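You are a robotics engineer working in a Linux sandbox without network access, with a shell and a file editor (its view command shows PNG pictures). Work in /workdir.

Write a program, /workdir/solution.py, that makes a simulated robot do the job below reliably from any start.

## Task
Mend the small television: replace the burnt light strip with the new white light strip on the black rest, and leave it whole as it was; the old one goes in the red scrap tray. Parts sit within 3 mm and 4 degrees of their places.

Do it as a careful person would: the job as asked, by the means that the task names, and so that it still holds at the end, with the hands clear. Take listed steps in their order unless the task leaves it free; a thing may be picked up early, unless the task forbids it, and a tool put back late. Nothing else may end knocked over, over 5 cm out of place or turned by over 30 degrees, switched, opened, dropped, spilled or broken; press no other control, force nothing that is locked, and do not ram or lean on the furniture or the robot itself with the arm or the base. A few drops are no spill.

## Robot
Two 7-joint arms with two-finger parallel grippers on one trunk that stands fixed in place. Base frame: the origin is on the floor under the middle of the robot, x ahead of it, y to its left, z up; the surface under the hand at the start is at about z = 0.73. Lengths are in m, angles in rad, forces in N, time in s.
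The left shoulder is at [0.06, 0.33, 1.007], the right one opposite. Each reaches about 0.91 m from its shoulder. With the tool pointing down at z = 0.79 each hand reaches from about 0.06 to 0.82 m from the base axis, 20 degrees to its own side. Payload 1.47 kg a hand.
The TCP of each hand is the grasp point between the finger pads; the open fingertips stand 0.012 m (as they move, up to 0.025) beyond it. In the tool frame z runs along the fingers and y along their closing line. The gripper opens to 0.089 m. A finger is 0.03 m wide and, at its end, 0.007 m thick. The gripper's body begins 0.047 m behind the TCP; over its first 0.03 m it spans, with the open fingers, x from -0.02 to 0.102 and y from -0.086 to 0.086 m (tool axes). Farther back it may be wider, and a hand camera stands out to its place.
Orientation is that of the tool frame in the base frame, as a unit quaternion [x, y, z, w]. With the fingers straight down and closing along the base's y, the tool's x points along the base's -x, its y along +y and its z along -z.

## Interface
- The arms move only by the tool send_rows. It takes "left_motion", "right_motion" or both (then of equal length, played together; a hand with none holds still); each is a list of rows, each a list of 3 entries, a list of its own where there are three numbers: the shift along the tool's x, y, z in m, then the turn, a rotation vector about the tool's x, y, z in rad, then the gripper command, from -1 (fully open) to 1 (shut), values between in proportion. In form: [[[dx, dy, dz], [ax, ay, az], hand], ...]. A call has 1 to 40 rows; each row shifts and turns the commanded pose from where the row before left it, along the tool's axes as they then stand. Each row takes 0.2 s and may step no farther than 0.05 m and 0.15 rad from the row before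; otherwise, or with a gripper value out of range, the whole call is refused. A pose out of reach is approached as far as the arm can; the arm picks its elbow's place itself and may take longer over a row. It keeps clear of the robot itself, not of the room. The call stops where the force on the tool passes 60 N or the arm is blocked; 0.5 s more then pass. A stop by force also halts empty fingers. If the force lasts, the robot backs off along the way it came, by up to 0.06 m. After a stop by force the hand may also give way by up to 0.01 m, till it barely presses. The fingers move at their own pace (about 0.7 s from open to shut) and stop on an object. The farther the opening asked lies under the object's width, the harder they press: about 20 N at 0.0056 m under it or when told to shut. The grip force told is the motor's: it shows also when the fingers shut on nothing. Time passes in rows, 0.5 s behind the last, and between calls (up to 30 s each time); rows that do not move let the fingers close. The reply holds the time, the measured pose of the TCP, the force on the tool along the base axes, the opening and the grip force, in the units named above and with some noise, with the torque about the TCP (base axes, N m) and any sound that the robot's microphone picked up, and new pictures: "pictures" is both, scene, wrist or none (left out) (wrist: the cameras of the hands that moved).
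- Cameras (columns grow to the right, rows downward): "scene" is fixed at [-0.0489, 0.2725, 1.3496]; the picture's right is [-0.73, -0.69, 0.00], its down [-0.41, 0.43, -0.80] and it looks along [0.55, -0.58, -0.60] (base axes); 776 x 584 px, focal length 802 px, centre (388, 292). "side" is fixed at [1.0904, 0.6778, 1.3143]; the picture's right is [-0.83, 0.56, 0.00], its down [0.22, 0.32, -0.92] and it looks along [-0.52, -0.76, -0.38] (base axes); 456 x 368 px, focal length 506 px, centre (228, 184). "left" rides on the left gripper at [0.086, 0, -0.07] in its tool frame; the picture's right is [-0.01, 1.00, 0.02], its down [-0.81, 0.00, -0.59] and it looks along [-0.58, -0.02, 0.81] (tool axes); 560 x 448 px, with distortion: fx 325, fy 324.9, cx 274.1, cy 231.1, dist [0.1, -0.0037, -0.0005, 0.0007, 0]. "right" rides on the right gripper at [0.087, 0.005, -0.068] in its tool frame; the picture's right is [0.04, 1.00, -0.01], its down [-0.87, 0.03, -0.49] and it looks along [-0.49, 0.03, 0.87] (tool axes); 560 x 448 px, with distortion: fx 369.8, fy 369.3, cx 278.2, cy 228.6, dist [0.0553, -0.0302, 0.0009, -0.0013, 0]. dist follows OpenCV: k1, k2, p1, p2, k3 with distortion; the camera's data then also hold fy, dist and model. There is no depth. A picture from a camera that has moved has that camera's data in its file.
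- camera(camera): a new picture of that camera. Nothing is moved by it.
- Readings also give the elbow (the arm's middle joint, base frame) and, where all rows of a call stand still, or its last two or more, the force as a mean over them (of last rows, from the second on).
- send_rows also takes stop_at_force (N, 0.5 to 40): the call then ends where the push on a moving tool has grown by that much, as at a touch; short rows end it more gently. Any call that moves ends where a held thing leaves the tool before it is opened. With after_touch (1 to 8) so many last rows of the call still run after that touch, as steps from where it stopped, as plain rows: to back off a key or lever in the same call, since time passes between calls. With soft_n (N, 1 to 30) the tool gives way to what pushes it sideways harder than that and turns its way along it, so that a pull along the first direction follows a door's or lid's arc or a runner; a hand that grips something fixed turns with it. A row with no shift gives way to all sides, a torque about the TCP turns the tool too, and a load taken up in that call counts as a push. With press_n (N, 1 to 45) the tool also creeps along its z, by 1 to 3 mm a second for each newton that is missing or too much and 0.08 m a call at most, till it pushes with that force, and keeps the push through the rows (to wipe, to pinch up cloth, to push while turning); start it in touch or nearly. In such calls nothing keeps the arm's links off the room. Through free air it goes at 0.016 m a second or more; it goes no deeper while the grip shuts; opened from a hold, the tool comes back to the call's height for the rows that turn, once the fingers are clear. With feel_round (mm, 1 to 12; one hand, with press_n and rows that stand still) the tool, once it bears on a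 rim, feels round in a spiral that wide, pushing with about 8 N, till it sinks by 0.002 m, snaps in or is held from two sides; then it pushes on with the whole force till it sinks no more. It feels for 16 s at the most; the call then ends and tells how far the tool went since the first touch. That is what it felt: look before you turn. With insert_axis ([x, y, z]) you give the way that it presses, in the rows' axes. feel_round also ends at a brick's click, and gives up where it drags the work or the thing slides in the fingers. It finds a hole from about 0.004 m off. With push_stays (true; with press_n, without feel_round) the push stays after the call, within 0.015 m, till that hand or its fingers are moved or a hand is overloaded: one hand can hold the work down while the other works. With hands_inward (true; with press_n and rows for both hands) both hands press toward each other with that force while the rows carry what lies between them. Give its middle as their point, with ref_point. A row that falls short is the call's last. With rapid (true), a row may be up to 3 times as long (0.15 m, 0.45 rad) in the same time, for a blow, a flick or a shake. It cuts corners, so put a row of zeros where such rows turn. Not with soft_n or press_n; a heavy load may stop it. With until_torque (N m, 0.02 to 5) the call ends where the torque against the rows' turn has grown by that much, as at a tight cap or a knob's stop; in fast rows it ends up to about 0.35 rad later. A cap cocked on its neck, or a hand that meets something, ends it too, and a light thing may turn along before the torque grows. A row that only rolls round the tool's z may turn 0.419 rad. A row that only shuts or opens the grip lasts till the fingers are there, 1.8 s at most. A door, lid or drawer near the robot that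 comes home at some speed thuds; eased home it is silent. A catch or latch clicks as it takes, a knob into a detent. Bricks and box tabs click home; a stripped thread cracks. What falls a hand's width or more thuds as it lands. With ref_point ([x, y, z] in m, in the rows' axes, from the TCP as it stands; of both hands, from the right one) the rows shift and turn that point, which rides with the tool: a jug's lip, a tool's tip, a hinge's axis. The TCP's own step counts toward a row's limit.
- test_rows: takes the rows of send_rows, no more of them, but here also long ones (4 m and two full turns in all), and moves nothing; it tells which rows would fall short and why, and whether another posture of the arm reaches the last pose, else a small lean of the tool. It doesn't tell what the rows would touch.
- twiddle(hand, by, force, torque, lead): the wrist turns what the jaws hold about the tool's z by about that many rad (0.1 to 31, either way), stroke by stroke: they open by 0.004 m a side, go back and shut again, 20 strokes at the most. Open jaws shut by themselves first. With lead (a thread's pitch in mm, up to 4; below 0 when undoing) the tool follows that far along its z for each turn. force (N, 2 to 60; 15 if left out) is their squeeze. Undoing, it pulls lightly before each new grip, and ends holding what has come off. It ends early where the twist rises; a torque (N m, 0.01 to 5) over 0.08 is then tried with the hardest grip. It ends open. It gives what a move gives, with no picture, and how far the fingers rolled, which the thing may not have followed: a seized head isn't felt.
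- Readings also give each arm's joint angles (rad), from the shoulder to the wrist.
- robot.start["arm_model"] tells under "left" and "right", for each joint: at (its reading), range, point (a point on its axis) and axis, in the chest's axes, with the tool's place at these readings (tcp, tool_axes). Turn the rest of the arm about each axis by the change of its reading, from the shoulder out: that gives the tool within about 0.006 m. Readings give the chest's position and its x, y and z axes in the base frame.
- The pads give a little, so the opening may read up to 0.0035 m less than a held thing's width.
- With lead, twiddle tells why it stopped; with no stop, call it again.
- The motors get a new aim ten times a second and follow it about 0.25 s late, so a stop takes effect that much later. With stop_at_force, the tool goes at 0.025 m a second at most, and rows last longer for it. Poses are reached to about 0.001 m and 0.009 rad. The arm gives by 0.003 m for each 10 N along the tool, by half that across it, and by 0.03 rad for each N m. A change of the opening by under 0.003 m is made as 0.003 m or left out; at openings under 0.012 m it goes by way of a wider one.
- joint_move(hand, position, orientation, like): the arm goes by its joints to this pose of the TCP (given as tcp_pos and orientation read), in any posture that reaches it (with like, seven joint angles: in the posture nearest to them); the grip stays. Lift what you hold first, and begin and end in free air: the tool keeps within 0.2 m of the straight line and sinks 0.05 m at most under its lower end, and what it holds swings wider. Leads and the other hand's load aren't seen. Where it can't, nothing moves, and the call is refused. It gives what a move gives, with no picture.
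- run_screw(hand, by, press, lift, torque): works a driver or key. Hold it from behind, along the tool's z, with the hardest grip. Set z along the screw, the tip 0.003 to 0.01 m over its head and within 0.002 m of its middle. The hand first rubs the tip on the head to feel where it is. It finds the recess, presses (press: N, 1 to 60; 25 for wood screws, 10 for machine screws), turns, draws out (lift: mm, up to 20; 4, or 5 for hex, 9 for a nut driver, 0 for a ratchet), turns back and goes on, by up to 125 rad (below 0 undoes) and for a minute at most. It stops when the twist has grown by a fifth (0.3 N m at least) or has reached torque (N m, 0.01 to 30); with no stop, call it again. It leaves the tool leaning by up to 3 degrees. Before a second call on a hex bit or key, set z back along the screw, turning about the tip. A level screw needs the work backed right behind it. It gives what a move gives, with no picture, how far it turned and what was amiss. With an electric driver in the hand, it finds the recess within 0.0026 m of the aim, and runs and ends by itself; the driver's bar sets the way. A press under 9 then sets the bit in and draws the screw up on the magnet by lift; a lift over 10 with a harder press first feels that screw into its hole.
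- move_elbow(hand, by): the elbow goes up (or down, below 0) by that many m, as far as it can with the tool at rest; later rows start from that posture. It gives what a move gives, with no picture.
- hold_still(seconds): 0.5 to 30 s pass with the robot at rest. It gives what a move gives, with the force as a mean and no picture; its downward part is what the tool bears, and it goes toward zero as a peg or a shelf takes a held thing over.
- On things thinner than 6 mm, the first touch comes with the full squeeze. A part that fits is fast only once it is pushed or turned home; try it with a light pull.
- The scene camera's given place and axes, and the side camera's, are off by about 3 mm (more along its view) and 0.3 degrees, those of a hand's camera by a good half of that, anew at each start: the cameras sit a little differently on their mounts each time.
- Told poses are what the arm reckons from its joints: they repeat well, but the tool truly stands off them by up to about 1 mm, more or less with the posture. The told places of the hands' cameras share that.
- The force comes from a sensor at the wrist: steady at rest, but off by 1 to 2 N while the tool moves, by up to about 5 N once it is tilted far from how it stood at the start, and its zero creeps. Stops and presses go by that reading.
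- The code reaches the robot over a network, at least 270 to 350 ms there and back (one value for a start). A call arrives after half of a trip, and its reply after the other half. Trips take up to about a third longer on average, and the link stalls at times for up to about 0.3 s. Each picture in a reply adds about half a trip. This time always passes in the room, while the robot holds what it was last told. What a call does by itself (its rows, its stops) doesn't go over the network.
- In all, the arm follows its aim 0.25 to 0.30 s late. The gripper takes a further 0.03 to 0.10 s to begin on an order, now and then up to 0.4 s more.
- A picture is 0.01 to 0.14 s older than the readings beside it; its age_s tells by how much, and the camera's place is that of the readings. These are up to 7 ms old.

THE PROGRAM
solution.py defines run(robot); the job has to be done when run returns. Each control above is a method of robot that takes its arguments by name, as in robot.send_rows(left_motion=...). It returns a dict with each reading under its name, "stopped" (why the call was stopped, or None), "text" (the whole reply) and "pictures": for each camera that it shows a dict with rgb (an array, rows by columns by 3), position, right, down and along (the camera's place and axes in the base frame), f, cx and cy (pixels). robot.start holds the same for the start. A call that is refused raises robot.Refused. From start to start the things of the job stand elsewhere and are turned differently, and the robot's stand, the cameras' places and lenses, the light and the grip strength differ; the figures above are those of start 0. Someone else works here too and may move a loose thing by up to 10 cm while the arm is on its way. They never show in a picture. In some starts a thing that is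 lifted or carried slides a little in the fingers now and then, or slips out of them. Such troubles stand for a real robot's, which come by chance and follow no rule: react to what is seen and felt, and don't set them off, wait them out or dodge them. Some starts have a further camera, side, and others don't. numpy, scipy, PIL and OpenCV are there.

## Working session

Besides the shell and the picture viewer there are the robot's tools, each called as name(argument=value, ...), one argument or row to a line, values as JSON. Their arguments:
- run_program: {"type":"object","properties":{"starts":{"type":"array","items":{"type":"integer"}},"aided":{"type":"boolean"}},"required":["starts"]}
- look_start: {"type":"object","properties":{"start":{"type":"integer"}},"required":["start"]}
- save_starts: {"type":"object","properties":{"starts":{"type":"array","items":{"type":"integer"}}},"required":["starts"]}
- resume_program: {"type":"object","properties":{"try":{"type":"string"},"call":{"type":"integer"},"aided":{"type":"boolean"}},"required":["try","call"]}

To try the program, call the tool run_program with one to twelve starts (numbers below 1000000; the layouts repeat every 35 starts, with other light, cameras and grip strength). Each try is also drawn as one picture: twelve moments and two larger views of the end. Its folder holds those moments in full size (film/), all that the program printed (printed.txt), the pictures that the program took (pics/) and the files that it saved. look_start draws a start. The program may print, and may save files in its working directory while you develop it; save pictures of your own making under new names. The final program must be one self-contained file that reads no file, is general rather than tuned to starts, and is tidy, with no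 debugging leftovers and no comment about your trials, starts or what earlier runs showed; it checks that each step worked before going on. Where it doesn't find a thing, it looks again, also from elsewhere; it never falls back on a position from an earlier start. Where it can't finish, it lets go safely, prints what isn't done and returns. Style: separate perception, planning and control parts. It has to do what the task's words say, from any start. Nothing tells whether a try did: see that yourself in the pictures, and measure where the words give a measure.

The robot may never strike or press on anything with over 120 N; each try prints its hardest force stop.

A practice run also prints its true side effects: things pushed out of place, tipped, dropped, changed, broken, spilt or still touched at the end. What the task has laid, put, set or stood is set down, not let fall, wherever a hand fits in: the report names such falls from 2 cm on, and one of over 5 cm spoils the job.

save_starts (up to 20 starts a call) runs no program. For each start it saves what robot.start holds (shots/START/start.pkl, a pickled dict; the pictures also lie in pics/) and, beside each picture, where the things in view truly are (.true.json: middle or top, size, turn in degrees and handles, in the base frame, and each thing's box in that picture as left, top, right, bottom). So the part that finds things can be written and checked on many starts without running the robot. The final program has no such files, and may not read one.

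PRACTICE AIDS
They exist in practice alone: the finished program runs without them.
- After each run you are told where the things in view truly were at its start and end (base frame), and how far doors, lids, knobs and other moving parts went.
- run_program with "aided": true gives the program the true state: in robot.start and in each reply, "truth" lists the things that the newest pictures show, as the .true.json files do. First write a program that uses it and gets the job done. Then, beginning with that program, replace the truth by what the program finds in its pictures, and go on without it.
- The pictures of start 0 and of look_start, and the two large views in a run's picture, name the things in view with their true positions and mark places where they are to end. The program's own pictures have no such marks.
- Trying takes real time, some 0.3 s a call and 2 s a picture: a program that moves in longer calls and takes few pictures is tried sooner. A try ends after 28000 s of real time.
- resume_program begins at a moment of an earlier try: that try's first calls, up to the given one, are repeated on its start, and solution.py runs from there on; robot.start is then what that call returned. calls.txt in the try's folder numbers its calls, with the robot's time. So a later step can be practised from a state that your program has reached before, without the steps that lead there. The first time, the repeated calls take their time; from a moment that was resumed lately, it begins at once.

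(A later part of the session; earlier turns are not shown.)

```bash
cd /workdir && cat src/40_planning.py
```

```text
# =============================================================================
# Planning
# =============================================================================

YAWS = np.radians(np.arange(0, 360, 22.5))
TRAVEL_HEIGHT = 0.12     # of an empty hand above the table
CARRY_CLEARANCE = 0.01   # of a carried part above what it passes
HOVER = 0.06             # of a hand above its grip, for a last look
WRIST = -0.247 * Z       # in the tool frame
ARM_GAP = 0.015          # between the balls that cover the two arms
NOTHING = np.zeros((0, 4))
STATION_RINGS = (0.22, 0.22), (0.3, 0.34), (0.38, 0.18), (0.48, 0.36), (0.55, 0.2)    # reach and height


def cheapest(options, further_cost):
    """Of (cost, option) pairs, the option with the least cost plus further cost; None if all are infinite."""
    best, least = None, np.inf
    for cost, option in sorted(options, key=lambda pair: pair[0]):
        if cost >= least:
            break
        total = cost + further_cost(option)
        if total < least:
            best, least = option, total
    return best


def gap_between(balls, others):
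    return (cdist(balls[:, :3], others[:, :3]) - balls[:, 3:] - others[:, 3]).min(initial=np.inf)


def overlap(corners, others):
    """Whether two convex bodies overlap as seen from above."""
    outlines = (cv2.convexHull(np.float32(1000 * points[:, :2])) for points in (corners, others))
    return cv2.intersectConvexConvex(*outlines)[0] > 0


class Arm:
    """One arm's kinematics. Postures are kept inside the joints' ranges, with the elbow up."""
    RANGE = np.array([(-2.3, 2.3), (-1.5, 1.9), (-1, 1), (0.55, 3.1), (-1.9, 1.9), (-0.45, 2.55), (-2.75, 2.75)])
    USED_JOINTS = [0, 1, 3, 4, 5, 6]

    def __init__(self, start, hand):
        model = start["arm_model"][hand]
        chest = pose_of(np.transpose(start["chest axes"]), start["chest position"])
        self.told_joints = np.array(model["at"])
        self.points, self.axes = apply(chest, model["point"]), unit(np.array(model["axis"]) @ chest[:3, :3].T)
        self.told_tool = chest @ pose_of(Rotation.from_matrix(np.transpose(model["tool_axes"])).as_matrix(), model["tcp"])
        self.shoulder, self.side = self.points[0], SIDE[hand]

    def chain(self, joints):
        """The tool's pose, and a point and the direction of each joint's axis."""
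        moved, points, axes = np.eye(4), [], []
        for point, axis, angle in zip(self.points, self.axes, joints - self.told_joints):
            points.append(apply(moved, point))
            axes.append(moved[:3, :3] @ axis)
            rotation = cv2.Rodrigues(axis * angle)[0]
            moved = moved @ pose_of(rotation, point - rotation @ point)
        return moved @ self.told_tool, np.array(points), np.array(axes)

    def leeway(self, joints):
        return min(np.min(joints - self.RANGE[:, 0]), np.min(self.RANGE[:, 1] - joints))

    def posture(self, tool):
        """Joint angles that reach this pose, or None."""
        wrist = apply(tool, WRIST) - self.shoulder
        if np.linalg.norm(wrist) > 0.72:
            return None
        bearing, sign = np.arctan2(wrist[1], wrist[0]), np.sign(self.axes[0, 2])
        roll = (bearing - yaw_of(tool)) % (2 * np.pi) - np.pi
        joints = np.array([sign * bearing, 0.4, 0, 1.8, 0, 1.0, sign * roll])
        for _ in range(18):
            reached, points, axes = self.chain(joints)
            error = np.append(tool[:3, 3] - reached[:3, 3], 0.3 * rotation_vector(tool @ inverse(reached)))
            if np.linalg.norm(error) < 2e-4:
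                joints = (joints + np.pi) % (2 * np.pi) - np.pi
                return joints if self.leeway(joints) > 0 else None
            jacobian = np.hstack([np.cross(axes, reached[:3, 3] - points), 0.3 * axes])[self.USED_JOINTS]
            step = np.linalg.solve(jacobian @ jacobian.T + 1e-5 * np.eye(6), jacobian @ error)
            joints[self.USED_JOINTS] += step * min(1, 0.5 / np.abs(step).max())
        return None

    def skeleton(self, joints):
        """Points along the middle of the links, which bulge outward at the elbow and before the wrist."""
        tool, points, axes = self.chain(joints)
        wrist, (elbow_out, back, wrist_out) = points[5], self.side * axes[3:6]
        return np.array([points[0], points[2], points[3] + 0.07 * elbow_out, wrist + 0.3 * back, wrist + 0.17 * back,
                         wrist + 0.03 * back + 0.07 * wrist_out, wrist - 0.025 * wrist_out,
                         apply(tool, WRIST), apply(tool, -0.17 * Z)])

    def balls(self, joints, opening):
        """Rows of x, y, z and radius that cover the hand and the links."""
        skeleton = self.skeleton(joints)
        links = np.vstack([np.linspace(start, end, 2 + int(np.linalg.norm(end - start) / 0.05))
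                           for start, end in zip(skeleton, skeleton[1:])])
        hand = apply(self.chain(joints)[0], hand_points(round(opening, 3), 0.03))
        return np.vstack([np.insert(hand, 3, 0.012, axis=1), np.insert(links, 3, 0.06, axis=1)])


def open_width(part):
    """How far the fingers open to go round a part."""
    return round(part.grip_width + (0.022 if isinstance(part, Panel) else 0.014), 3)


def pinch(part, spot, yaw, lean, rise):
    """Fingers round a spot of a part, down to its height. Leaning ones take it nearer to their lower corner,
    where their end has risen by `rise`."""
    inset = np.clip(rise / max(abs(np.sin(lean)), 1e-9), 0.005, FINGER_HALF_WIDTH)
    contact = shift(np.sign(lean) * (inset - FINGER_HALF_WIDTH), 0, tip_length(part.grip_width))
    return shift(*spot) @ raised(downward(yaw, lean), inset * abs(np.sin(lean))) @ inverse(contact)


def grips(part):
    """Ways to hold a part, as (cost, the tool's pose in the part's frame)."""
    if isinstance(part, Panel):    # by the middle of a long side of its frame
        for side, yaw, lean, y in itertools.product((-1, 1), (-np.pi / 2, np.pi / 2), (0, -0.12, 0.12), (0, -0.02, 0.02)):
            spot = side * (part.half[0] - part.rim / 2), y, 0.0015 - part.depth
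            yield 0.3 * (side > 0) + 4 * abs(lean) + 30 * abs(y), pinch(part, spot, yaw, lean, 1)
        return
    gap, rise = (0.0012, 0.0012) if isinstance(part, Strip) else (0.003, 0.002)    # a strip by its middle lens
    for yaw, lean in itertools.product(YAWS, np.radians([0, 8, -8, 16, -16, 24, -24, 32, 40])):
        yield abs(lean) + 0.3 * abs(np.cos(yaw)), pinch(part, gap * Z, yaw, lean, rise)


def pries(screen, case):
    """Ways to pry the screen off, as (cost, grip, prop, the propped wall's normal) in the screen's frame.

    One hand grips the frame in a near corner. The other, shut and slanting, presses its fingertips against
    the case's wall just below, so that their friction holds the case down.
    """
    fingertips = box_corners((-FINGER_HALF_WIDTH, FINGER_HALF_WIDTH), (-0.007, 0.007), (tip_length(0.0),))
    for corner, axis, lean, roll, swing, slant in itertools.product(
            (-X - Y, -X + Y), (X, Y), (0, -0.12, -0.24), (-1, 1), np.linspace(-0.75, 0.75, 7), (0.87, 0.75)):
        outward = corner * axis
        yaw = np.arctan2(outward[1], outward[0])
        spot = corner * np.append(screen.half - screen.rim / 2, 0) - outward * (screen.rim / 2 + FINGER_HALF_WIDTH + 0.003)
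        grip = pinch(screen, spot + (0.0015 - screen.depth) * Z, yaw, lean, 1)
        slanted = turn(Z, yaw + swing) @ turn(Y, slant) @ downward(roll * np.pi / 2)
        tips = apply(slanted, fingertips)
        foremost = tips[tips @ outward < np.min(tips @ outward) + 1e-4].mean(0)
        contact = corner * np.append(case.half, 0) - 0.014 * (corner - outward) + (screen.bottom - 0.006) * Z
        cost = 0.05 * abs(outward[0]) - lean + 0.25 * abs(swing) - 0.5 * slant
        yield cost, grip, shift(*contact - foremost) @ slanted, outward


def approach_to(prop, outward):
    """Where the propping hand waits, and from where it feels for the wall."""
    return shift(*0.1 * outward + 0.08 * Z) @ prop, shift(*0.008 * outward) @ prop


@dataclass
class Route:
    """Straight up to `leave`, by the joints through the (pose, posture) stations, and straight on to the target."""
    leave: np.ndarray
    stations: list
    swept: np.ndarray


class Planner:
    """Chooses poses and paths. `state` tells the hands' joints, poses and openings and is only read."""

    def __init__(self, start, state):
        self.state, self.bench = state, None
        self.arms = {hand: Arm(start, hand) for hand in HANDS}
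        self.cameras = {hand: View(start["pictures"][hand]) for hand in HANDS}
        self.known_open = np.vstack([self.body(hand)[:, :2] for hand in HANDS])
        self.bounds = self.wall = self.stations = None

    def use(self, bench):
        """The hands keep over the mat and where the robot has been; the links keep off the wall at the mat's end."""
        self.bench = bench
        i, j = np.nonzero(bench.bare_mat)
        mat = np.vstack([np.column_stack([bench.grid.xs[i], bench.grid.ys[j]]), bench.case.corners(margin=0.03)[:, :2]])
        hull = ConvexHull(np.vstack([self.known_open, mat]))
        self.known_open, self.bounds = hull.points[hull.vertices], hull.equations
        yaw = np.radians((cv2.minAreaRect(np.float32(1000 * mat))[2] + 45) % 90 - 45)
        to_wall = np.array([np.sin(yaw), -np.cos(yaw)])
        self.wall = to_wall, max(np.max(mat @ to_wall) + 0.035, self.arms["right"].shoulder[:2] @ to_wall + 0.071)
        self.stations = {hand: list(self.spread_stations(hand, yaw)) for hand in HANDS}

    def spread_stations(self, hand, ahead):
        """(pose, posture) pairs well above the table, from the outside inward, to wait at or to pass through."""
        for bearing, (reach, height), roll in itertools.product(
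                ahead + np.radians(np.arange(75, -46, -15)) * SIDE[hand], STATION_RINGS, (1, 2, 3)):
            tool = (level((*self.arms[hand].shoulder[:2], self.bench.table + height), bearing)
                    @ shift(reach) @ downward(roll * np.pi / 2))
            posture = self.posture(hand, tool) if tool[0, 3] > 0.2 and self.has_room(tool, FULL_OPENING, 0.02) else None
            if posture is not None:
                yield tool, posture

    def out_of_bounds(self, points):
        return np.max(points[:, :2] @ self.bounds[:, :2].T + self.bounds[:, 2])

    def wall_gap(self, hand, joints):
        to_wall, limit = self.wall
        return limit - np.max(self.arms[hand].skeleton(joints)[:, :2] @ to_wall)

    def posture(self, hand, tool):
        """Joint angles that reach this pose with room to spare, or None."""
        joints = self.arms[hand].posture(tool)
        fine = joints is not None and self.arms[hand].leeway(joints) > 0.12 and self.wall_gap(hand, joints) > 0
        return joints if fine else None

    def body(self, hand):
        return self.arms[hand].balls(self.state.joints(hand), self.state.opening(hand))

    def bodies_at(self, hand, tools, opening):
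        arm = self.arms[hand]
        postures = [arm.posture(tool) for tool in tools]
        return np.vstack([arm.balls(self.state.joints(hand) if joints is None else joints, opening) for joints in postures])

    def effort(self, hand, *tools):
        """A small cost for going to these poses in turn; infinite if one is out of reach."""
        joints, cost = self.state.joints(hand), 0.0
        for index, tool in enumerate(tools):
            posture = self.posture(hand, tool)
            if posture is None or (index and abs(posture[6] - joints[6]) > 2.5):
                return np.inf
            joints, cost = posture, cost + 0.015 * np.abs(posture - joints).sum()
        return cost

    def free_stations(self, hand, swept):
        """(gap, pose, posture) of the stations at which an arm is clear of the room that the other one sweeps."""
        for tool, posture in self.stations[hand]:
            gap = gap_between(self.arms[hand].balls(posture, self.state.opening(hand)), swept)
            if gap > 2 * ARM_GAP:
                yield gap, tool, posture

    def crowding(self, hand, room):
        """A cost if the other arm has to leave this room; infinite if it has nowhere to go."""
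        if gap_between(room, self.body(OTHER[hand])) > 2 * ARM_GAP:
            return 0.0
        return next((cost for spare, cost in ((0.08, 0.05), (0.02, 0.3))
                     if any(self.free_stations(OTHER[hand], room + (0, 0, 0, spare)))), np.inf)

    def has_room(self, tool, opening, margin, ignoring=()):
        """Whether a hand stays off the table, the parts, the walls and the leaflet that leans behind the set."""
        points = apply(tool, hand_points(round(opening, 3), 0.006 if margin < 0.005 else 0.015))
        case, heights = self.bench.case, points[:, 2] - self.bench.table
        behind = apply(inverse(case.pose), points)[:, 0] - case.half[0]
        if heights.min() < margin or np.any(behind > 0.7 * heights) or self.out_of_bounds(points) > 0.08:
            return False
        for part in self.bench.placed_parts():
            if part not in ignoring:
                local = apply(inverse(part.pose), points[heights < 0.12 + margin])
                blocks = (grown(block, margin).T for block in part.blocks())
                if any(np.all((local > low) & (local < high), 1).any() for low, high in blocks):
                    return False
        return True

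    def swing_room(self, hand, postures, opening, obstacle):
        """Balls that cover an arm as it swings through these postures; None if it would meet something.
        An arm that is already near the wall or the obstacle only mustn't get nearer."""
        arm = self.arms[hand]
        swept = [arm.balls(postures[0], opening)]
        least_wall_gap = min(-0.008, self.wall_gap(hand, postures[0]) - 0.002)
        least_gap = min(ARM_GAP, gap_between(swept[0], obstacle) - 0.003)
        for first, last in zip(postures, postures[1:]):
            for joints in np.linspace(first, last, 3 + int(np.abs(last - first).max() / 0.2))[:0:-1]:
                swept.append(arm.balls(joints, opening))
                if (gap_between(swept[-1], obstacle) < least_gap or self.wall_gap(hand, joints) < least_wall_gap
                        or not self.has_room(arm.chain(joints)[0], opening, 0.02)):
                    return None
        return np.vstack(swept[1:])

    def route(self, hand, target, opening, obstacle=NOTHING, detours=True):
        """An empty hand's way to a pose: straight, else in one swing above the parts, else in two. None if blocked."""
        start, opening = self.state.tool(hand), round(opening, 3)
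        arrived = self.bodies_at(hand, [target], opening)
        if gap_between(arrived, obstacle) < ARM_GAP:
            return None
        if self.effort(hand, target) < 0.04:
            line = steps_between(start, target, 9)
            swept = self.bodies_at(hand, line[1::2], opening)
            if (self.effort(hand, *line[1::2]) < np.inf and all(self.has_room(tool, opening, 0.005) for tool in line)
                    and gap_between(swept, obstacle) > ARM_GAP):
                return Route(start, [], swept)
        leave, arm = self.aloft(start, opening), self.arms[hand]
        first, last = arm.posture(leave), arm.posture(self.aloft(target, opening))
        if last is None:
            return None
        if first is None or difference(start, leave)[0] < 0.005:
            first = self.state.joints(hand)
        for vias in itertools.chain([[]], self.detours(hand, first, last) if detours else []):
            swept = self.swing_room(hand, [first, *vias, last], opening, obstacle)
            if swept is not None:
                stations = [(arm.chain(joints)[0], joints) for joints in (*vias, last)]
                return Route(leave, stations, np.vstack([swept, arrived]))
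        return None

    def aloft(self, tool, opening):
        lowest = apply(tool, hand_points(round(opening, 3), 0.03))[:, 2].min()
        return raised(tool, max(0, self.bench.table + TRAVEL_HEIGHT - lowest))

    def detours(self, hand, first, last):
        """Lists of postures to pass through, the shortest first: a station, or the arm drawn aside, up or in."""
        options = [[posture] for _, posture in self.stations[hand]]
        for aside, (shoulder, elbow) in itertools.product((0, -0.3, 0.3, -0.6, 0.6), ((0, 0), (-0.3, 0), (-0.45, 0.45), (0, -0.3))):
            drawn = np.array([aside, shoulder, 0, elbow, 0, -shoulder - elbow, 0])
            options += [[first + drawn], [last + drawn], [first + drawn, last + drawn]]
        yield from sorted((vias for vias in options if min(map(self.arms[hand].leeway, vias)) > 0),
                          key=lambda vias: np.linalg.norm(np.diff([first, *vias, last], axis=0), axis=1).sum())

    def waiting_pose(self, hand, swept):
        """Where a hand can wait while the other arm sweeps this room."""
        opening, other = self.state.opening(hand), self.body(OTHER[hand])
        options = [(0.015 * np.abs(posture - self.state.joints(hand)).sum() - min(gap, 0.1), tool)
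                   for gap, tool, posture in self.free_stations(hand, swept)]
        for detours in (False, True):
            for _, tool in sorted(options, key=lambda option: option[0])[:8 if detours else None]:
                if self.route(hand, tool, opening, other, detours):
                    return tool
        return None

    def viewpoint(self, hands, points, obstacle=NOTHING, unlike=()):
        """A hand, and its pose, whose camera takes in the points from nearby and from other sides than `unlike`."""
        middle, options = points.mean(0), []
        for hand, yaw, lean in itertools.product(hands, YAWS, (0, 0.35, -0.25, -0.5, 0.7, 1.0)):
            mount = self.state.mounts[hand]
            camera = downward(yaw, lean) @ mount
            sight = camera[:3, :3] @ unit(np.array([0, -0.12, 1]))    # a little away from the fingers
            repeat = sum(max(0, sight @ unit(middle - eye) - 0.8) for eye in unlike)
            cameras = ((away, pose_of(camera[:3, :3], middle - away * sight)) for away in np.arange(0.17, 0.65, 0.025))
            framing = (pair for pair in cameras if self.cameras[hand].frames(points, pair[1]))
            options += [(away + 0.4 * (1 + sight[2]) + 2 * repeat, (hand, camera @ inverse(mount)))
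                        for away, camera in itertools.islice(framing, 0, 12, 2)]

        def further_cost(option):
            hand, tool = option
            effort, opening = self.effort(hand, tool), self.state.opening(hand)
            if effort == np.inf or not self.has_room(tool, opening, 0.025) or self.posture(hand, self.aloft(tool, opening)) is None:
                return np.inf
            body = self.bodies_at(hand, [tool], opening)
            return effort + 2 * self.crowding(hand, body) if gap_between(body, obstacle) > 2 * ARM_GAP else np.inf
        return cheapest(options, further_cost)

    def sidestep(self, hand, points):
        """A pose, turned as the hand is now but well away, from which its camera still takes in the points."""
        def further_cost(tool):
            fine = self.cameras[hand].frames(points, tool @ self.state.mounts[hand]) and self.has_room(tool, FULL_OPENING, 0.04)
            if not fine:
                return np.inf
            return self.effort(hand, tool) + 0.2 * self.crowding(hand, self.bodies_at(hand, [tool], FULL_OPENING))
        directions = unit(box_corners(*[(-1, 0, 1)] * 3))
        return cheapest([(-length, shift(*length * direction) @ self.state.tool(hand))
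                         for length in (0.18, 0.14, 0.1) for direction in directions if direction.any()], further_cost)

    def grip_effort(self, hand, part, grip, places):
        """The cost of holding a part by this grip where it is and at the other places."""
        poses, opening = (part.pose, *places), open_width(part)
        effort = self.effort(hand, *(tool for pose in poses for tool in (self.aloft(pose @ grip, opening), pose @ grip)))
        if effort == np.inf or not all(self.has_room(pose @ grip, opening, 0.001, [part]) for pose in poses):
            return np.inf
        return effort + self.crowding(hand, np.vstack([self.carry_room(hand, part, grip, [pose]) for pose in poses]))

    def grip(self, part, *places, hands=HANDS):
        """The hand and the grip with which to bring a part to these places, or None."""
        options = [(cost, (hand, grip)) for cost, grip in grips(part) for hand in hands]
        return cheapest(options, lambda option: self.grip_effort(option[0], part, option[1], places))

    def fingertip_on(self, part, spot):
        """A hand, and its pose in the part's frame, that puts its shut fingertips on a spot; or None."""
        options = [(abs(lean), (hand, shift(*spot) @ downward(yaw, lean)
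                                @ shift(np.sign(lean) * FINGER_HALF_WIDTH, 0, -tip_length(0.0))))
                   for hand, yaw, lean in itertools.product(HANDS, YAWS, (0, 0.2, -0.2, 0.4))]

        def further_cost(option):
            hand, tool = option[0], part.pose @ option[1]
            effort = self.effort(hand, self.aloft(tool, 0.0), tool)
            fine = effort < np.inf and self.has_room(tool, 0.0, 0.005, [part])
            return effort + self.crowding(hand, self.bodies_at(hand, [tool], 0.0)) if fine else np.inf
        return cheapest(options, further_cost)

    def pry(self):
        """The pulling hand, its grip, the other hand's prop and the propped wall's normal; or None."""
        screen = self.bench.screen

        def further_cost(option):
            hand, grip, prop, outward = option
            waiting, near = (screen.pose @ pose for pose in approach_to(prop, outward))
            effort = self.effort(OTHER[hand], self.aloft(waiting, 0.0), waiting, near)
            if effort == np.inf or not all(self.has_room(tool, 0.0, 0.001) for tool in (waiting, raised(near, -0.008))):
                return np.inf
            puller = self.bodies_at(hand, [screen.pose @ grip], open_width(screen))
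            gaps = [gap_between(puller, self.bodies_at(OTHER[hand], [tool], 0.0)) for tool in (waiting, near)]
            fine = gaps[0] > 2 * ARM_GAP and gaps[1] > -0.015    # the hands' balls are generous
            return effort + self.grip_effort(hand, screen, grip, []) if fine else np.inf
        return cheapest([(cost, (hand, *way)) for cost, *way in pries(screen, self.bench.case) for hand in HANDS], further_cost)

    def parking_places(self, part):
        """(cost, pose) of the places on the bare mat where a panel fits."""
        bench, places = self.bench, []
        free = bench.bare.copy()
        for other in bench.placed_parts():
            if other is not part:
                cells = np.column_stack(bench.grid.cells(other.corners(margin=0.01))[::-1])
                cv2.fillConvexPoly(free, cv2.convexHull(cells.astype(np.int32)), 0)
        room = cv2.distanceTransform(free, cv2.DIST_L2, 3) * bench.grid.cell
        footprint = box_surface((*part.box()[:2], (0, 0)), 0.015)
        for x, y, yaw in itertools.product(np.arange(-0.2, 0.11, 0.02), np.arange(-0.5, 0.51, 0.02), np.linspace(-1.5, 1.5, 13)):
            pose = bench.on_table(part, bench.case.pose @ level((x, y, 0), yaw))
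            cells = bench.grid.cells(apply(pose, footprint))
            clearance, on_mat = room[cells].min(), bench.bare_mat[cells].mean()
            if clearance > 0.005:
                places.append((np.hypot(x, y) + 0.1 * abs(yaw) - 5 * min(clearance, 0.04) - on_mat, pose))
        return places

    def parking(self, part):
        """The hand, the grip and the place with which to lay a panel aside, or None."""
        holds = [(cost, hand, grip) for hand, (cost, grip) in itertools.product(HANDS, grips(part))
                 if self.grip_effort(hand, part, grip, []) < np.inf]
        options = [(cost + place_cost, (hand, grip, place))
                   for place_cost, place in self.parking_places(part) for cost, hand, grip in holds]
        return cheapest(options, lambda option: 0.3 * self.grip_effort(option[0], part, option[1], option[2:]))

    def carry_path(self, part, goal):
        """A held part's poses on a way that skims what lies below and ends just above the goal."""
        length, angle = difference(part.pose, goal)
        poses = steps_between(part.pose, goal, int(max(length / 0.025, angle / 0.1)) + 1)
        back = self.bench.case.pose[:3, 0]    # no corner may swing out toward the leaflet
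        reaches = np.array([np.max(part.corners(pose) @ back) for pose in poses])
        excess = np.maximum(reaches - np.linspace(reaches[0], reaches[-1], len(poses)), 0)
        poses = [shift(*-amount * back) @ pose for pose, amount in zip(poses, excess)]
        others = [other.corners() for other in self.bench.placed_parts() if other is not part]
        tops = np.array([max([self.bench.table + 0.012] + [corners[:, 2].max() for corners in others
                                                           if overlap(part.corners(pose, 0.03), corners)])
                         for pose in poses])
        tops = np.minimum(np.maximum.accumulate(tops), np.maximum.accumulate(tops[::-1])[::-1])
        return [raised(pose, top + CARRY_CLEARANCE - part.corners(pose)[:, 2].min()) for pose, top in zip(poses, tops)]

    def carry_room(self, hand, part, grip, path):
        """Balls that cover the arm and its load along a path."""
        stations = path[::3] + path[-1:]
        load = np.vstack([apply(pose, box_surface(part.box(), 0.04)) for pose in stations])
        arm = self.bodies_at(hand, [pose @ grip for pose in stations + [raised(path[-1], HOVER)]], open_width(part))
        return np.vstack([arm, np.insert(load, 3, 0.02, axis=1)])
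```

```bash
cd /workdir && cat src/30_parts.py src/35_finding.py
```

```text
# --- What the parts look like. Sizes are nominal; one measured factor scales them all. ---

def rectangle(half, uphill_inward, spacing, middle=(0, 0, 0)):
    """The four sides of a level rectangle, each with its outward direction."""
    for across, along in ((X, Y), (Y, X)):
        for outward in (across, -across):
            mid, reach = middle + outward * np.append(half, 0), along * np.append(half, 0)
            yield line(mid - reach, mid + reach, -outward if uphill_inward else outward, spacing), outward


def wall_angle(edges, wall_normal, depth, eye):
    """Under what angle an eye sees the wall below each edge point; negative where it is hidden."""
    sight = eye - edges.points
    return depth * (sight @ wall_normal) / np.sum(sight ** 2, 1)


def typical(views, points, weights):
    """The median of a channel over those points that the views show; NaN if they show none."""
    values = []
    for view in views:
        pixels = view.project(points)
        values.extend(sample(view.channel(weights), pixels)[view.shows(pixels)])
    return np.median(values) if values else np.nan


class Part:
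    """A part's long axis is its y; `pose` is where it was last known to be."""
    channel = BRIGHTNESS
    search_cell = 0.0025
    least_support = 40
    pose = None

    def __init__(self, name, scale, half, heights):
        self.name, self.scale = name, scale
        self.half = scale * np.array(half)
        self.bottom, self.top = scale * np.array(heights)

    def edges(self, eye=None):
        """The edges to be seen from `eye`, which is given in the part's frame."""
        raise NotImplementedError

    def plausible(self, views, pose):
        """Whether the colours at this pose are the part's."""
        return True

    def box(self):
        return (-self.half[0], self.half[0]), (-self.half[1], self.half[1]), (self.bottom, self.top)

    def blocks(self):
        """The boxes that a hand has to stay out of."""
        return [self.box()]

    def covers(self, points, margin=0.0):
        """Whether points lie within the part's outline, as seen from above."""
        return bool(np.all(np.abs(apply(inverse(self.pose), points)[..., :2]) < self.half + margin))

    def corners(self, pose=None, margin=0.0):
        xs, ys, zs = self.box()
        return apply(self.pose if pose is None else pose, box_corners(*grown((xs, ys), margin), zs))


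class Hollow(Part):
    """A floor with a rim round it; the origin is in the middle, level with the rim's top."""

    def __init__(self, name, scale, half, height, rim, depth):
        super().__init__(name, scale, half, (-height, 0.0))
        self.rim, self.depth = scale * rim, scale * depth

    def blocks(self):
        (xs, ys, zs), (x, y) = self.box(), self.half - self.rim
        return [(xs, ys, (zs[0], -self.depth)), ((xs[0], -x), ys, zs), ((x, xs[1]), ys, zs),
                (xs, (ys[0], -y), zs), (xs, (y, ys[1]), zs)]


class Panel(Hollow):
    """A sheet in a bright frame; when it is home, its top lies `seat_height` above the case's rim."""

    def __init__(self, name, scale, half, height, rim, depth, side_height, seat_height, dark):
        super().__init__(name, scale, half, height, rim, depth)
        self.side_height, self.seat_height, self.dark = scale * side_height, scale * seat_height, dark
        self.grip_width = self.rim

    def edges(self, eye=None):
        found = NO_EDGES
        for half, sign, depth in ((self.half, 1, self.side_height), (self.half - self.rim, -1, self.depth)):
            for side, outward in rectangle(half, sign > 0, 0.005):
                if eye is not None:    # a wall seen as a sliver would blur the edge above it
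                    angle = wall_angle(side, sign * outward, depth, eye)
                    side = side[(angle < 0.001) | (angle > 0.012)]
                found += side
        return found

    def plausible(self, views, pose):
        ring = sum((side for side, _ in rectangle(self.half - self.rim / 2, True, 0.02)), NO_EDGES).points
        rim, sheet = (typical(views, apply(pose, points), BRIGHTNESS) for points in (ring, 0.55 * ring))
        return np.isnan(rim - sheet) or (rim - sheet > 0.35) == self.dark


def screen_part(scale):
    return Panel("screen", scale, (0.0837, 0.1327), height=0.029, rim=0.0137, depth=0.009,
                 side_height=0.029, seat_height=0.023, dark=True)


def diffuser_part(scale):
    return Panel("diffuser", scale, (0.080, 0.129), height=0.017, rim=0.009, depth=0.010,
                 side_height=0.012, seat_height=0.012, dark=False)


class Strip(Part):
    """A light strip; the origin is in the middle of the board's upper face."""
    search_cell = 0.0015
    least_support = 22
    PADS = (-0.066, -0.022, 0.022, 0.066)
    LENSES = (-0.09, 0.0, 0.09)

    def __init__(self, scale, burnt):
        super().__init__("burnt strip" if burnt else "new strip", scale, (0.009, 0.110), (-0.002, 0.0077))
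        self.burnt, self.grip_width = burnt, scale * 0.015
        self.outline_shows = True    # not so for a white board over the case's white floor

    def pads(self):
        size, spots = self.scale * np.array([0.00355, 0.00448]), self.scale * np.array(self.PADS)
        return sum((side for y in spots for side, _ in rectangle(size, False, 0.0025, y * Y)), NO_EDGES)

    def edges(self, eye=None):
        found, lenses = self.pads(), self.scale * np.array(self.LENSES)
        if not self.burnt:
            found = sum((circle(y * Y + self.top * Z, 0.00195 * self.scale) for y in lenses), found)
        if self.outline_shows:
            outline = sum((side for side, _ in rectangle(self.half, not self.burnt, 0.004)), NO_EDGES)
            found += outline[np.abs(outline.points[:, 1:2] - lenses).min(1) > 0.012]
        return found

    def board_redness(self, views, pose):
        return typical(views, apply(pose, self.scale * box_corners((-0.0065, 0.0065), self.PADS, (0,))), REDNESS)

    def plausible(self, views, pose):
        pads = typical(views, apply(pose, self.scale * box_corners((0,), self.PADS, (0,))), REDNESS)
        redder = pads - self.board_redness(views, pose)
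        return redder < 0.05 if self.burnt else redder > 0.05


class Post(Part):
    """A support post, a cylinder with a pointed top; the origin is in the middle of its foot."""
    channel = BLUENESS
    least_support = 16

    def __init__(self, scale):
        super().__init__("post", scale, (0.007, 0.007), (0.0, 0.0184))
        self.grip_width = scale * 0.014
        rings = ((0.007, 0.0), (0.007, 0.013), (0.001, 0.0184))
        self.skin = scale * np.vstack([circle(height * Z, radius, 36).points for radius, height in rings])

    def edges(self, eye=None):
        middle = self.skin.mean(0)
        sight, *across = np.linalg.svd([middle - eye])[2]
        rays = self.skin - eye
        flat = 1000 * (rays @ np.transpose(across)) / (rays @ sight)[:, None]
        corners = self.skin[cv2.convexHull(flat.astype(np.float32), returnPoints=False).ravel()]
        following = np.roll(corners, 1, 0)
        points = (corners + following) / 2
        return Edges(points, unit(following - corners), unit(middle - points))


class Case(Hollow):
    """The open case, with a seat for a strip on either side (-1, 1) and a pin at either end of each."""
    search_cell = 0.002

    def __init__(self, scale):
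        super().__init__("case", scale, (0.080, 0.129), height=0.038, rim=0.004, depth=0.026)
        self.strip = Strip(scale, burnt=False)
        self.filled_seats = (-1, 1)

    def seat(self, side):
        return shift(side * 0.038 * self.scale, 0, -self.strip.bottom - self.depth)

    def pin(self, side, end):
        """Where a post's foot is when the post is home."""
        return self.seat(side) @ shift(y=end * 0.045 * self.scale)

    def edges(self, eye=None):
        found = sum((self.strip.pads().moved(self.seat(side)) for side in self.filled_seats), NO_EDGES)
        for side, outward in rectangle(self.half - self.rim, True, 0.005):
            if eye is not None and wall_angle(side, -outward, 1.0, eye)[0] > 0:
                side = side.moved(shift(z=-0.002 * self.scale))    # the white lining ends below the rim
            found += side
        return found

    def plausible(self, views, pose):
        return not self.filled_seats or any(self.strip.plausible(views, pose @ self.seat(side))
                                            for side in self.filled_seats)


class Tray(Hollow):
    channel = REDNESS
    least_support = 25

    def __init__(self, scale):
        super().__init__("scrap tray", scale, (0.035, 0.130), height=0.022, rim=0.003, depth=0.018)

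    def edges(self, eye=None):
        found = NO_EDGES
        for side, outward in rectangle(self.half, True, 0.006):
            if eye is not None:
                wall_shows = wall_angle(side, outward, 1.0, eye)[0] > 0
                side = side.moved(shift(z=self.bottom + 0.0015 if wall_shows else -0.0015))
            found += side
        return found

    def plausible(self, views, pose):
        floor = box_corners((-0.02, 0.02), np.linspace(-0.1, 0.1, 6), (-self.depth / 2,))
        return typical(views, apply(pose, floor), REDNESS) > 0.4


# --- Finding a part: a coarse search over a plane, then a fit of its edges in the pictures. ---

# What a fit may change: shifts along and turns about the part's axes, and its size.
LEVEL_AT_HEIGHT = np.array([1, 1, 0, 0, 0, 8, 0])
LEVEL = np.array([1, 1, 1, 0, 0, 8, 0])
ANY_POSE = np.array([1, 1, 1, 8, 8, 8, 0])
ANY_HEIGHT = np.array([0, 0, 1, 0, 0, 0, 0])
ANY_SIZE = np.array([0, 0, 0, 0, 0, 0, 8])


@dataclass
class Sighting:
    pose: np.ndarray
    growth: float    # size relative to the model
    support: int     # edge points that the pictures confirm
    share: float     # ... as a share of those in view, along or across the part, whichever is less


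def fit(part, views, guess, freedom, slack=0.005):
    """Refine a pose that is at most about `slack` off."""
    pose, total = guess, np.zeros(7)
    for fraction in (1, 0.7, 0.45, 0.25, 0.1, 0):
        matches, reaches = [], []
        for view in views:
            pixels_per_metre = view.focal[0] / np.linalg.norm(view.eye - pose[:3, 3])
            reaches.append(np.clip(round(fraction * slack * pixels_per_metre), 3, 30))
            edges = part.edges(apply(np.linalg.inv(pose), view.eye))
            matches.append(match_edges(view, edges, pose, part.channel, reaches[-1]))
        if sum(len(m.pixels) for m in matches) < 10:
            return Sighting(guess, 1.0, 0, 0.0)
        step, errors = robust_solve(lambda values: pixel_errors(matches, pose @ nudge(values)),
                                    freedom * slack / 2, -total, max(reaches) / 2.5)
        pose, total = pose @ nudge(step), total + step
    confirmed = sum((m.edges for m in matches), NO_EDGES)[np.abs(errors) < 1.2]
    found, expected = (np.bincount(np.abs(edges.tangents[:, 1]) > 0.5, minlength=2)
                       for edges in (confirmed, sum((m.expected for m in matches), NO_EDGES)))
    growth = np.linalg.norm(pose[:3, 0])
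    return Sighting(pose_of(pose[:3, :3] / growth, pose[:3, 3]), growth, found.sum(), np.min(found / np.maximum(expected, 6)))


def slope_field(part, views, grid, plane):
    """Directions in which the part's channel rises on a plane, as complex numbers of at most unit size."""
    field, count = 0j, 0.0
    for view in views:
        pixels = grid.pixels(view, plane)
        image = cv2.GaussianBlur(sample(view.channel(part.channel), pixels), (0, 0), 0.9)
        seen = cv2.erode(view.shows(pixels).astype(np.uint8), np.ones((5, 5)))
        along_x, along_y = np.gradient(image)
        slope = along_x + 1j * along_y
        field, count = field + seen * slope / (np.abs(slope) + 0.04), count + seen
    return (field / np.sqrt(np.maximum(count, 1))).astype(np.complex64)


def search(part, views, plane, radius, yaw_range=np.pi / 2, count=3):
    """The likeliest poses, with scores, within `radius` of a plane's origin and `yaw_range` of its axes."""
    grid = TopView((0, 0), radius + np.linalg.norm(part.half) + 0.005, part.search_cell)
    size = (fft.next_fast_len(len(grid.xs)),) * 2
    spectrum = fft.fft2(slope_field(part, views, grid, plane), size)
    near = np.hypot(grid.xs[:, None], grid.ys) <= radius
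    edges, peaks = part.edges(), []
    for yaw in np.arange(-yaw_range, yaw_range, np.radians(1.5)):
        turned, pattern = edges.moved(turn(Z, yaw)), np.zeros(size, np.complex64)
        cells = np.rint(turned.points[:, :2] / grid.cell).astype(int)
        np.add.at(pattern, tuple(cells.T), turned.uphill[:, 0] + 1j * turned.uphill[:, 1])
        scores = fft.ifft2(spectrum * np.conj(fft.fft2(pattern))).real[:len(near), :len(near)] * near
        i, j = np.unravel_index(scores.argmax(), scores.shape)
        peaks.append((scores[i, j] / len(cells), plane @ level((grid.xs[i], grid.ys[j], 0), yaw)))
    distinct = []
    for score, pose in sorted(peaks, key=lambda peak: -peak[0]):
        gaps = [difference(pose, other) for _, other in distinct]
        if len(distinct) < count and all(distance > 0.008 or angle > 0.1 for distance, angle in gaps):
            distinct.append((score, pose))
    return distinct


def best_sighting(part, views, guesses, freedom, slack=0.005, least_share=0.6):
    """The best supported fit that looks like the part, or None."""
    def merit(sighting):
        return sighting.support * sighting.share

    sightings = [fit(part, views, guess, freedom, slack) for guess in guesses]
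    if sightings and max(sightings, key=merit).share < 0.85:    # a fit may have caught on a neighbouring edge
        guess = guesses[np.argmax([merit(sighting) for sighting in sightings])]
        sightings += [fit(part, views, guess @ shift(*slack * way), freedom, 0.7 * slack) for way in (X, -X, Y, -Y)]
    return max((s for s in sightings if s.share >= least_share and s.support >= part.least_support
                and part.plausible(views, s.pose)), key=merit, default=None)


def spot_screen(view, plane, radius):
    """The screen as it would be if it lay in `plane`, whatever its size; None if the view doesn't show it."""
    peaks = []
    for scale in (0.88, 0.92, 0.96, 1.0, 1.04, 1.08, 1.12):
        part = screen_part(scale)
        part.search_cell = 0.005
        peaks += [(score, pose, part) for score, pose in search(part, [view], plane, radius, count=1)]
    _, guess, part = max(peaks, key=lambda peak: peak[0])
    sighting = best_sighting(part, [view], [guess], LEVEL_AT_HEIGHT + ANY_SIZE, 0.008)
    if sighting:
        sighting.growth *= part.scale
    return sighting


def measure_screen(views, near):
    """The screen's pose and size, from where the lines of sight of two views to its middle meet."""
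    sightings = [spot_screen(view, near, 0.15) for view in views]
    if not all(sightings):
        return None
    rays = [s.pose[:3, 3] - view.eye for s, view in zip(sightings, views)]
    stretch = np.linalg.lstsq(np.column_stack([rays[0], -rays[1]]), views[1].eye - views[0].eye, rcond=None)[0][0]
    scale = sightings[0].growth * stretch
    guess = pose_of(sightings[0].pose[:3, :3], views[0].eye + stretch * rays[0])
    sighting = best_sighting(screen_part(scale), views, [guess], LEVEL + ANY_SIZE)
    if sighting:
        sighting.growth *= scale
    return sighting


def blue_spots(view, case, height):
    """Where, at this height, the blue things inside the case would stand."""
    floor = apply(case.pose, box_corners(*grown(case.box()[:2], -0.006), (-case.depth, -0.008)))
    inside = np.zeros_like(view.open_area)
    cv2.fillConvexPoly(inside, cv2.convexHull(np.rint(view.project(floor)).astype(np.int32)), 1)
    inside = (inside & view.open_area) > 0
    if not inside.any():
        return []
    blueness = cv2.blur(view.channel(BLUENESS), (3, 3))
    blue = inside & (blueness > np.median(blueness[inside]) + 0.2)
    _, _, stats, middles = cv2.connectedComponentsWithStats(blue.astype(np.uint8))
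    return [view.on_plane(middle, height) for middle, stat in zip(middles[1:], stats[1:]) if stat[-1] > 80]


class Bench:
    """What is known of the work place: the table's height, the bare parts of its mat, and the parts."""

    def __init__(self, screen_pose, scale):
        self.screen, self.diffuser, self.case = screen_part(scale), diffuser_part(scale), Case(scale)
        self.old_strip, self.new_strip, self.tray = Strip(scale, True), Strip(scale, False), Tray(scale)
        self.posts = {(side, end): Post(scale) for side in (-1, 1) for end in (-1, 1)}
        self.screen.pose = screen_pose
        self.case.pose = raised(screen_pose, -self.screen.seat_height)
        self.in_set = [self.case, self.screen]    # the parts that move when the case moves
        self.table = self.case.pose[2, 3] + self.case.bottom
        self.grid = TopView(screen_pose[:2, 3], 0.7, 0.005)
        self.bare_mat = self.bare = None

    def placed_parts(self):
        parts = self.screen, self.diffuser, self.case, self.old_strip, self.new_strip, self.tray, *self.posts.values()
        return [part for part in parts if part.pose is not None]

    def note(self, part, pose):
        """Record where a part was seen. The case, or a panel on it, also tells where the rest of the set is."""
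        if part in self.in_set and isinstance(part, Hollow):
            change = self.on_table(part, pose) @ inverse(self.on_table(part, part.pose))
            for other in self.in_set:
                other.pose = change @ other.pose
        part.pose = pose

    def put_in_set(self, part, place):
        part.pose = self.case.pose @ place
        if part not in self.in_set:
            self.in_set.append(part)

    def take_from_set(self, part):
        if part in self.in_set:
            self.in_set.remove(part)

    def on_table(self, part, pose):
        return level((*pose[:2, 3], self.table - part.bottom), yaw_of(pose))

    def fallen(self, part):
        """Where a part that has left the fingers is likely to lie."""
        if part in self.in_set:
            return part.pose
        floors = [self.table]
        for other in (self.case, self.screen, self.diffuser, self.tray):
            if other is not part and other.pose is not None and other.covers(part.pose[:3, 3]):
                floors.append(other.pose[2, 3] - (0.0 if isinstance(part, Panel) else other.depth))
        return level((*part.pose[:2, 3], min(part.pose[2, 3], max(floors) - part.bottom)), yaw_of(part.pose))

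    def guesses(self, part, views, near, radius):
        """Rough poses of what looks like the part, within a radius and at the heights where it may lie."""
        if isinstance(part, Post):
            floor = self.case.pose[2, 3] - self.case.depth
            others = [post.pose[:2, 3] for post in self.posts.values() if post is not part]
            return [level((*spot[:2], floor), yaw_of(near)) for spot in blue_spots(views[0], self.case, floor + part.top / 2)
                    if cdist([spot[:2]], others).min() > 0.01]
        heights = [near[2, 3]]
        if part not in self.in_set and part is not self.tray:
            lying = self.table - part.bottom
            heights += [height for height in (lying + 0.005, lying + 0.03) if abs(height - near[2, 3]) > 0.01]
        return [pose for height in heights
                for _, pose in search(part, views, level((*near[:2, 3], height), yaw_of(near)), radius)]

    def map_mat(self, views):
        """Mark where the views show the blue mat that lies round the set, and the bare wood just beside it."""
        places = np.stack(np.meshgrid(self.grid.xs, self.grid.ys, [0.0], indexing="ij"), -1)[:, :, 0]
        from_set = (np.abs(apply(inverse(self.case.pose), places)[..., :2]) - self.case.half).max(-1)
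        labels = cv2.connectedComponents(self.same_hue(views, (from_set > 0.02) & (from_set < 0.2), blue=True))[1]
        self.bare_mat = np.isin(labels, labels[(from_set < 0.15) & (labels > 0)])
        from_mat = cv2.distanceTransform(np.uint8(~self.bare_mat), cv2.DIST_L2, 3) * self.grid.cell
        wood = self.same_hue(views, (from_mat > 0.04) & (from_mat < 0.11), blue=False) & (from_mat < 0.07)
        self.bare = cv2.morphologyEx(wood | self.bare_mat, cv2.MORPH_CLOSE, np.ones((3, 3)))

    def same_hue(self, views, region, blue):
        """The cells that some view shows in the usual bluish, or else reddish, hue of a region."""
        alike = np.zeros(region.shape, np.uint8)
        for view in views:
            pixels = self.grid.pixels(view, shift(z=self.table))
            colours = np.log(sample(cv2.blur(view.rgb, (3, 3)), pixels) + 6)
            hue, seen = colours[..., :0:-1] - colours[..., :1], view.shows(pixels)
            samples = hue[seen & region & (hue[..., 0] > 0.15 if blue else hue[..., 0] < -0.25)]
            if len(samples) > 200:
                usual = np.median(samples, 0)
                alike |= seen & (np.linalg.norm(hue - usual, axis=-1) < 0.05 + (0.3 if blue else 0.2) * abs(usual[0]))
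        return cv2.morphologyEx(cv2.morphologyEx(alike, cv2.MORPH_CLOSE, np.ones((2, 2))), cv2.MORPH_OPEN, np.ones((5, 5)))
```

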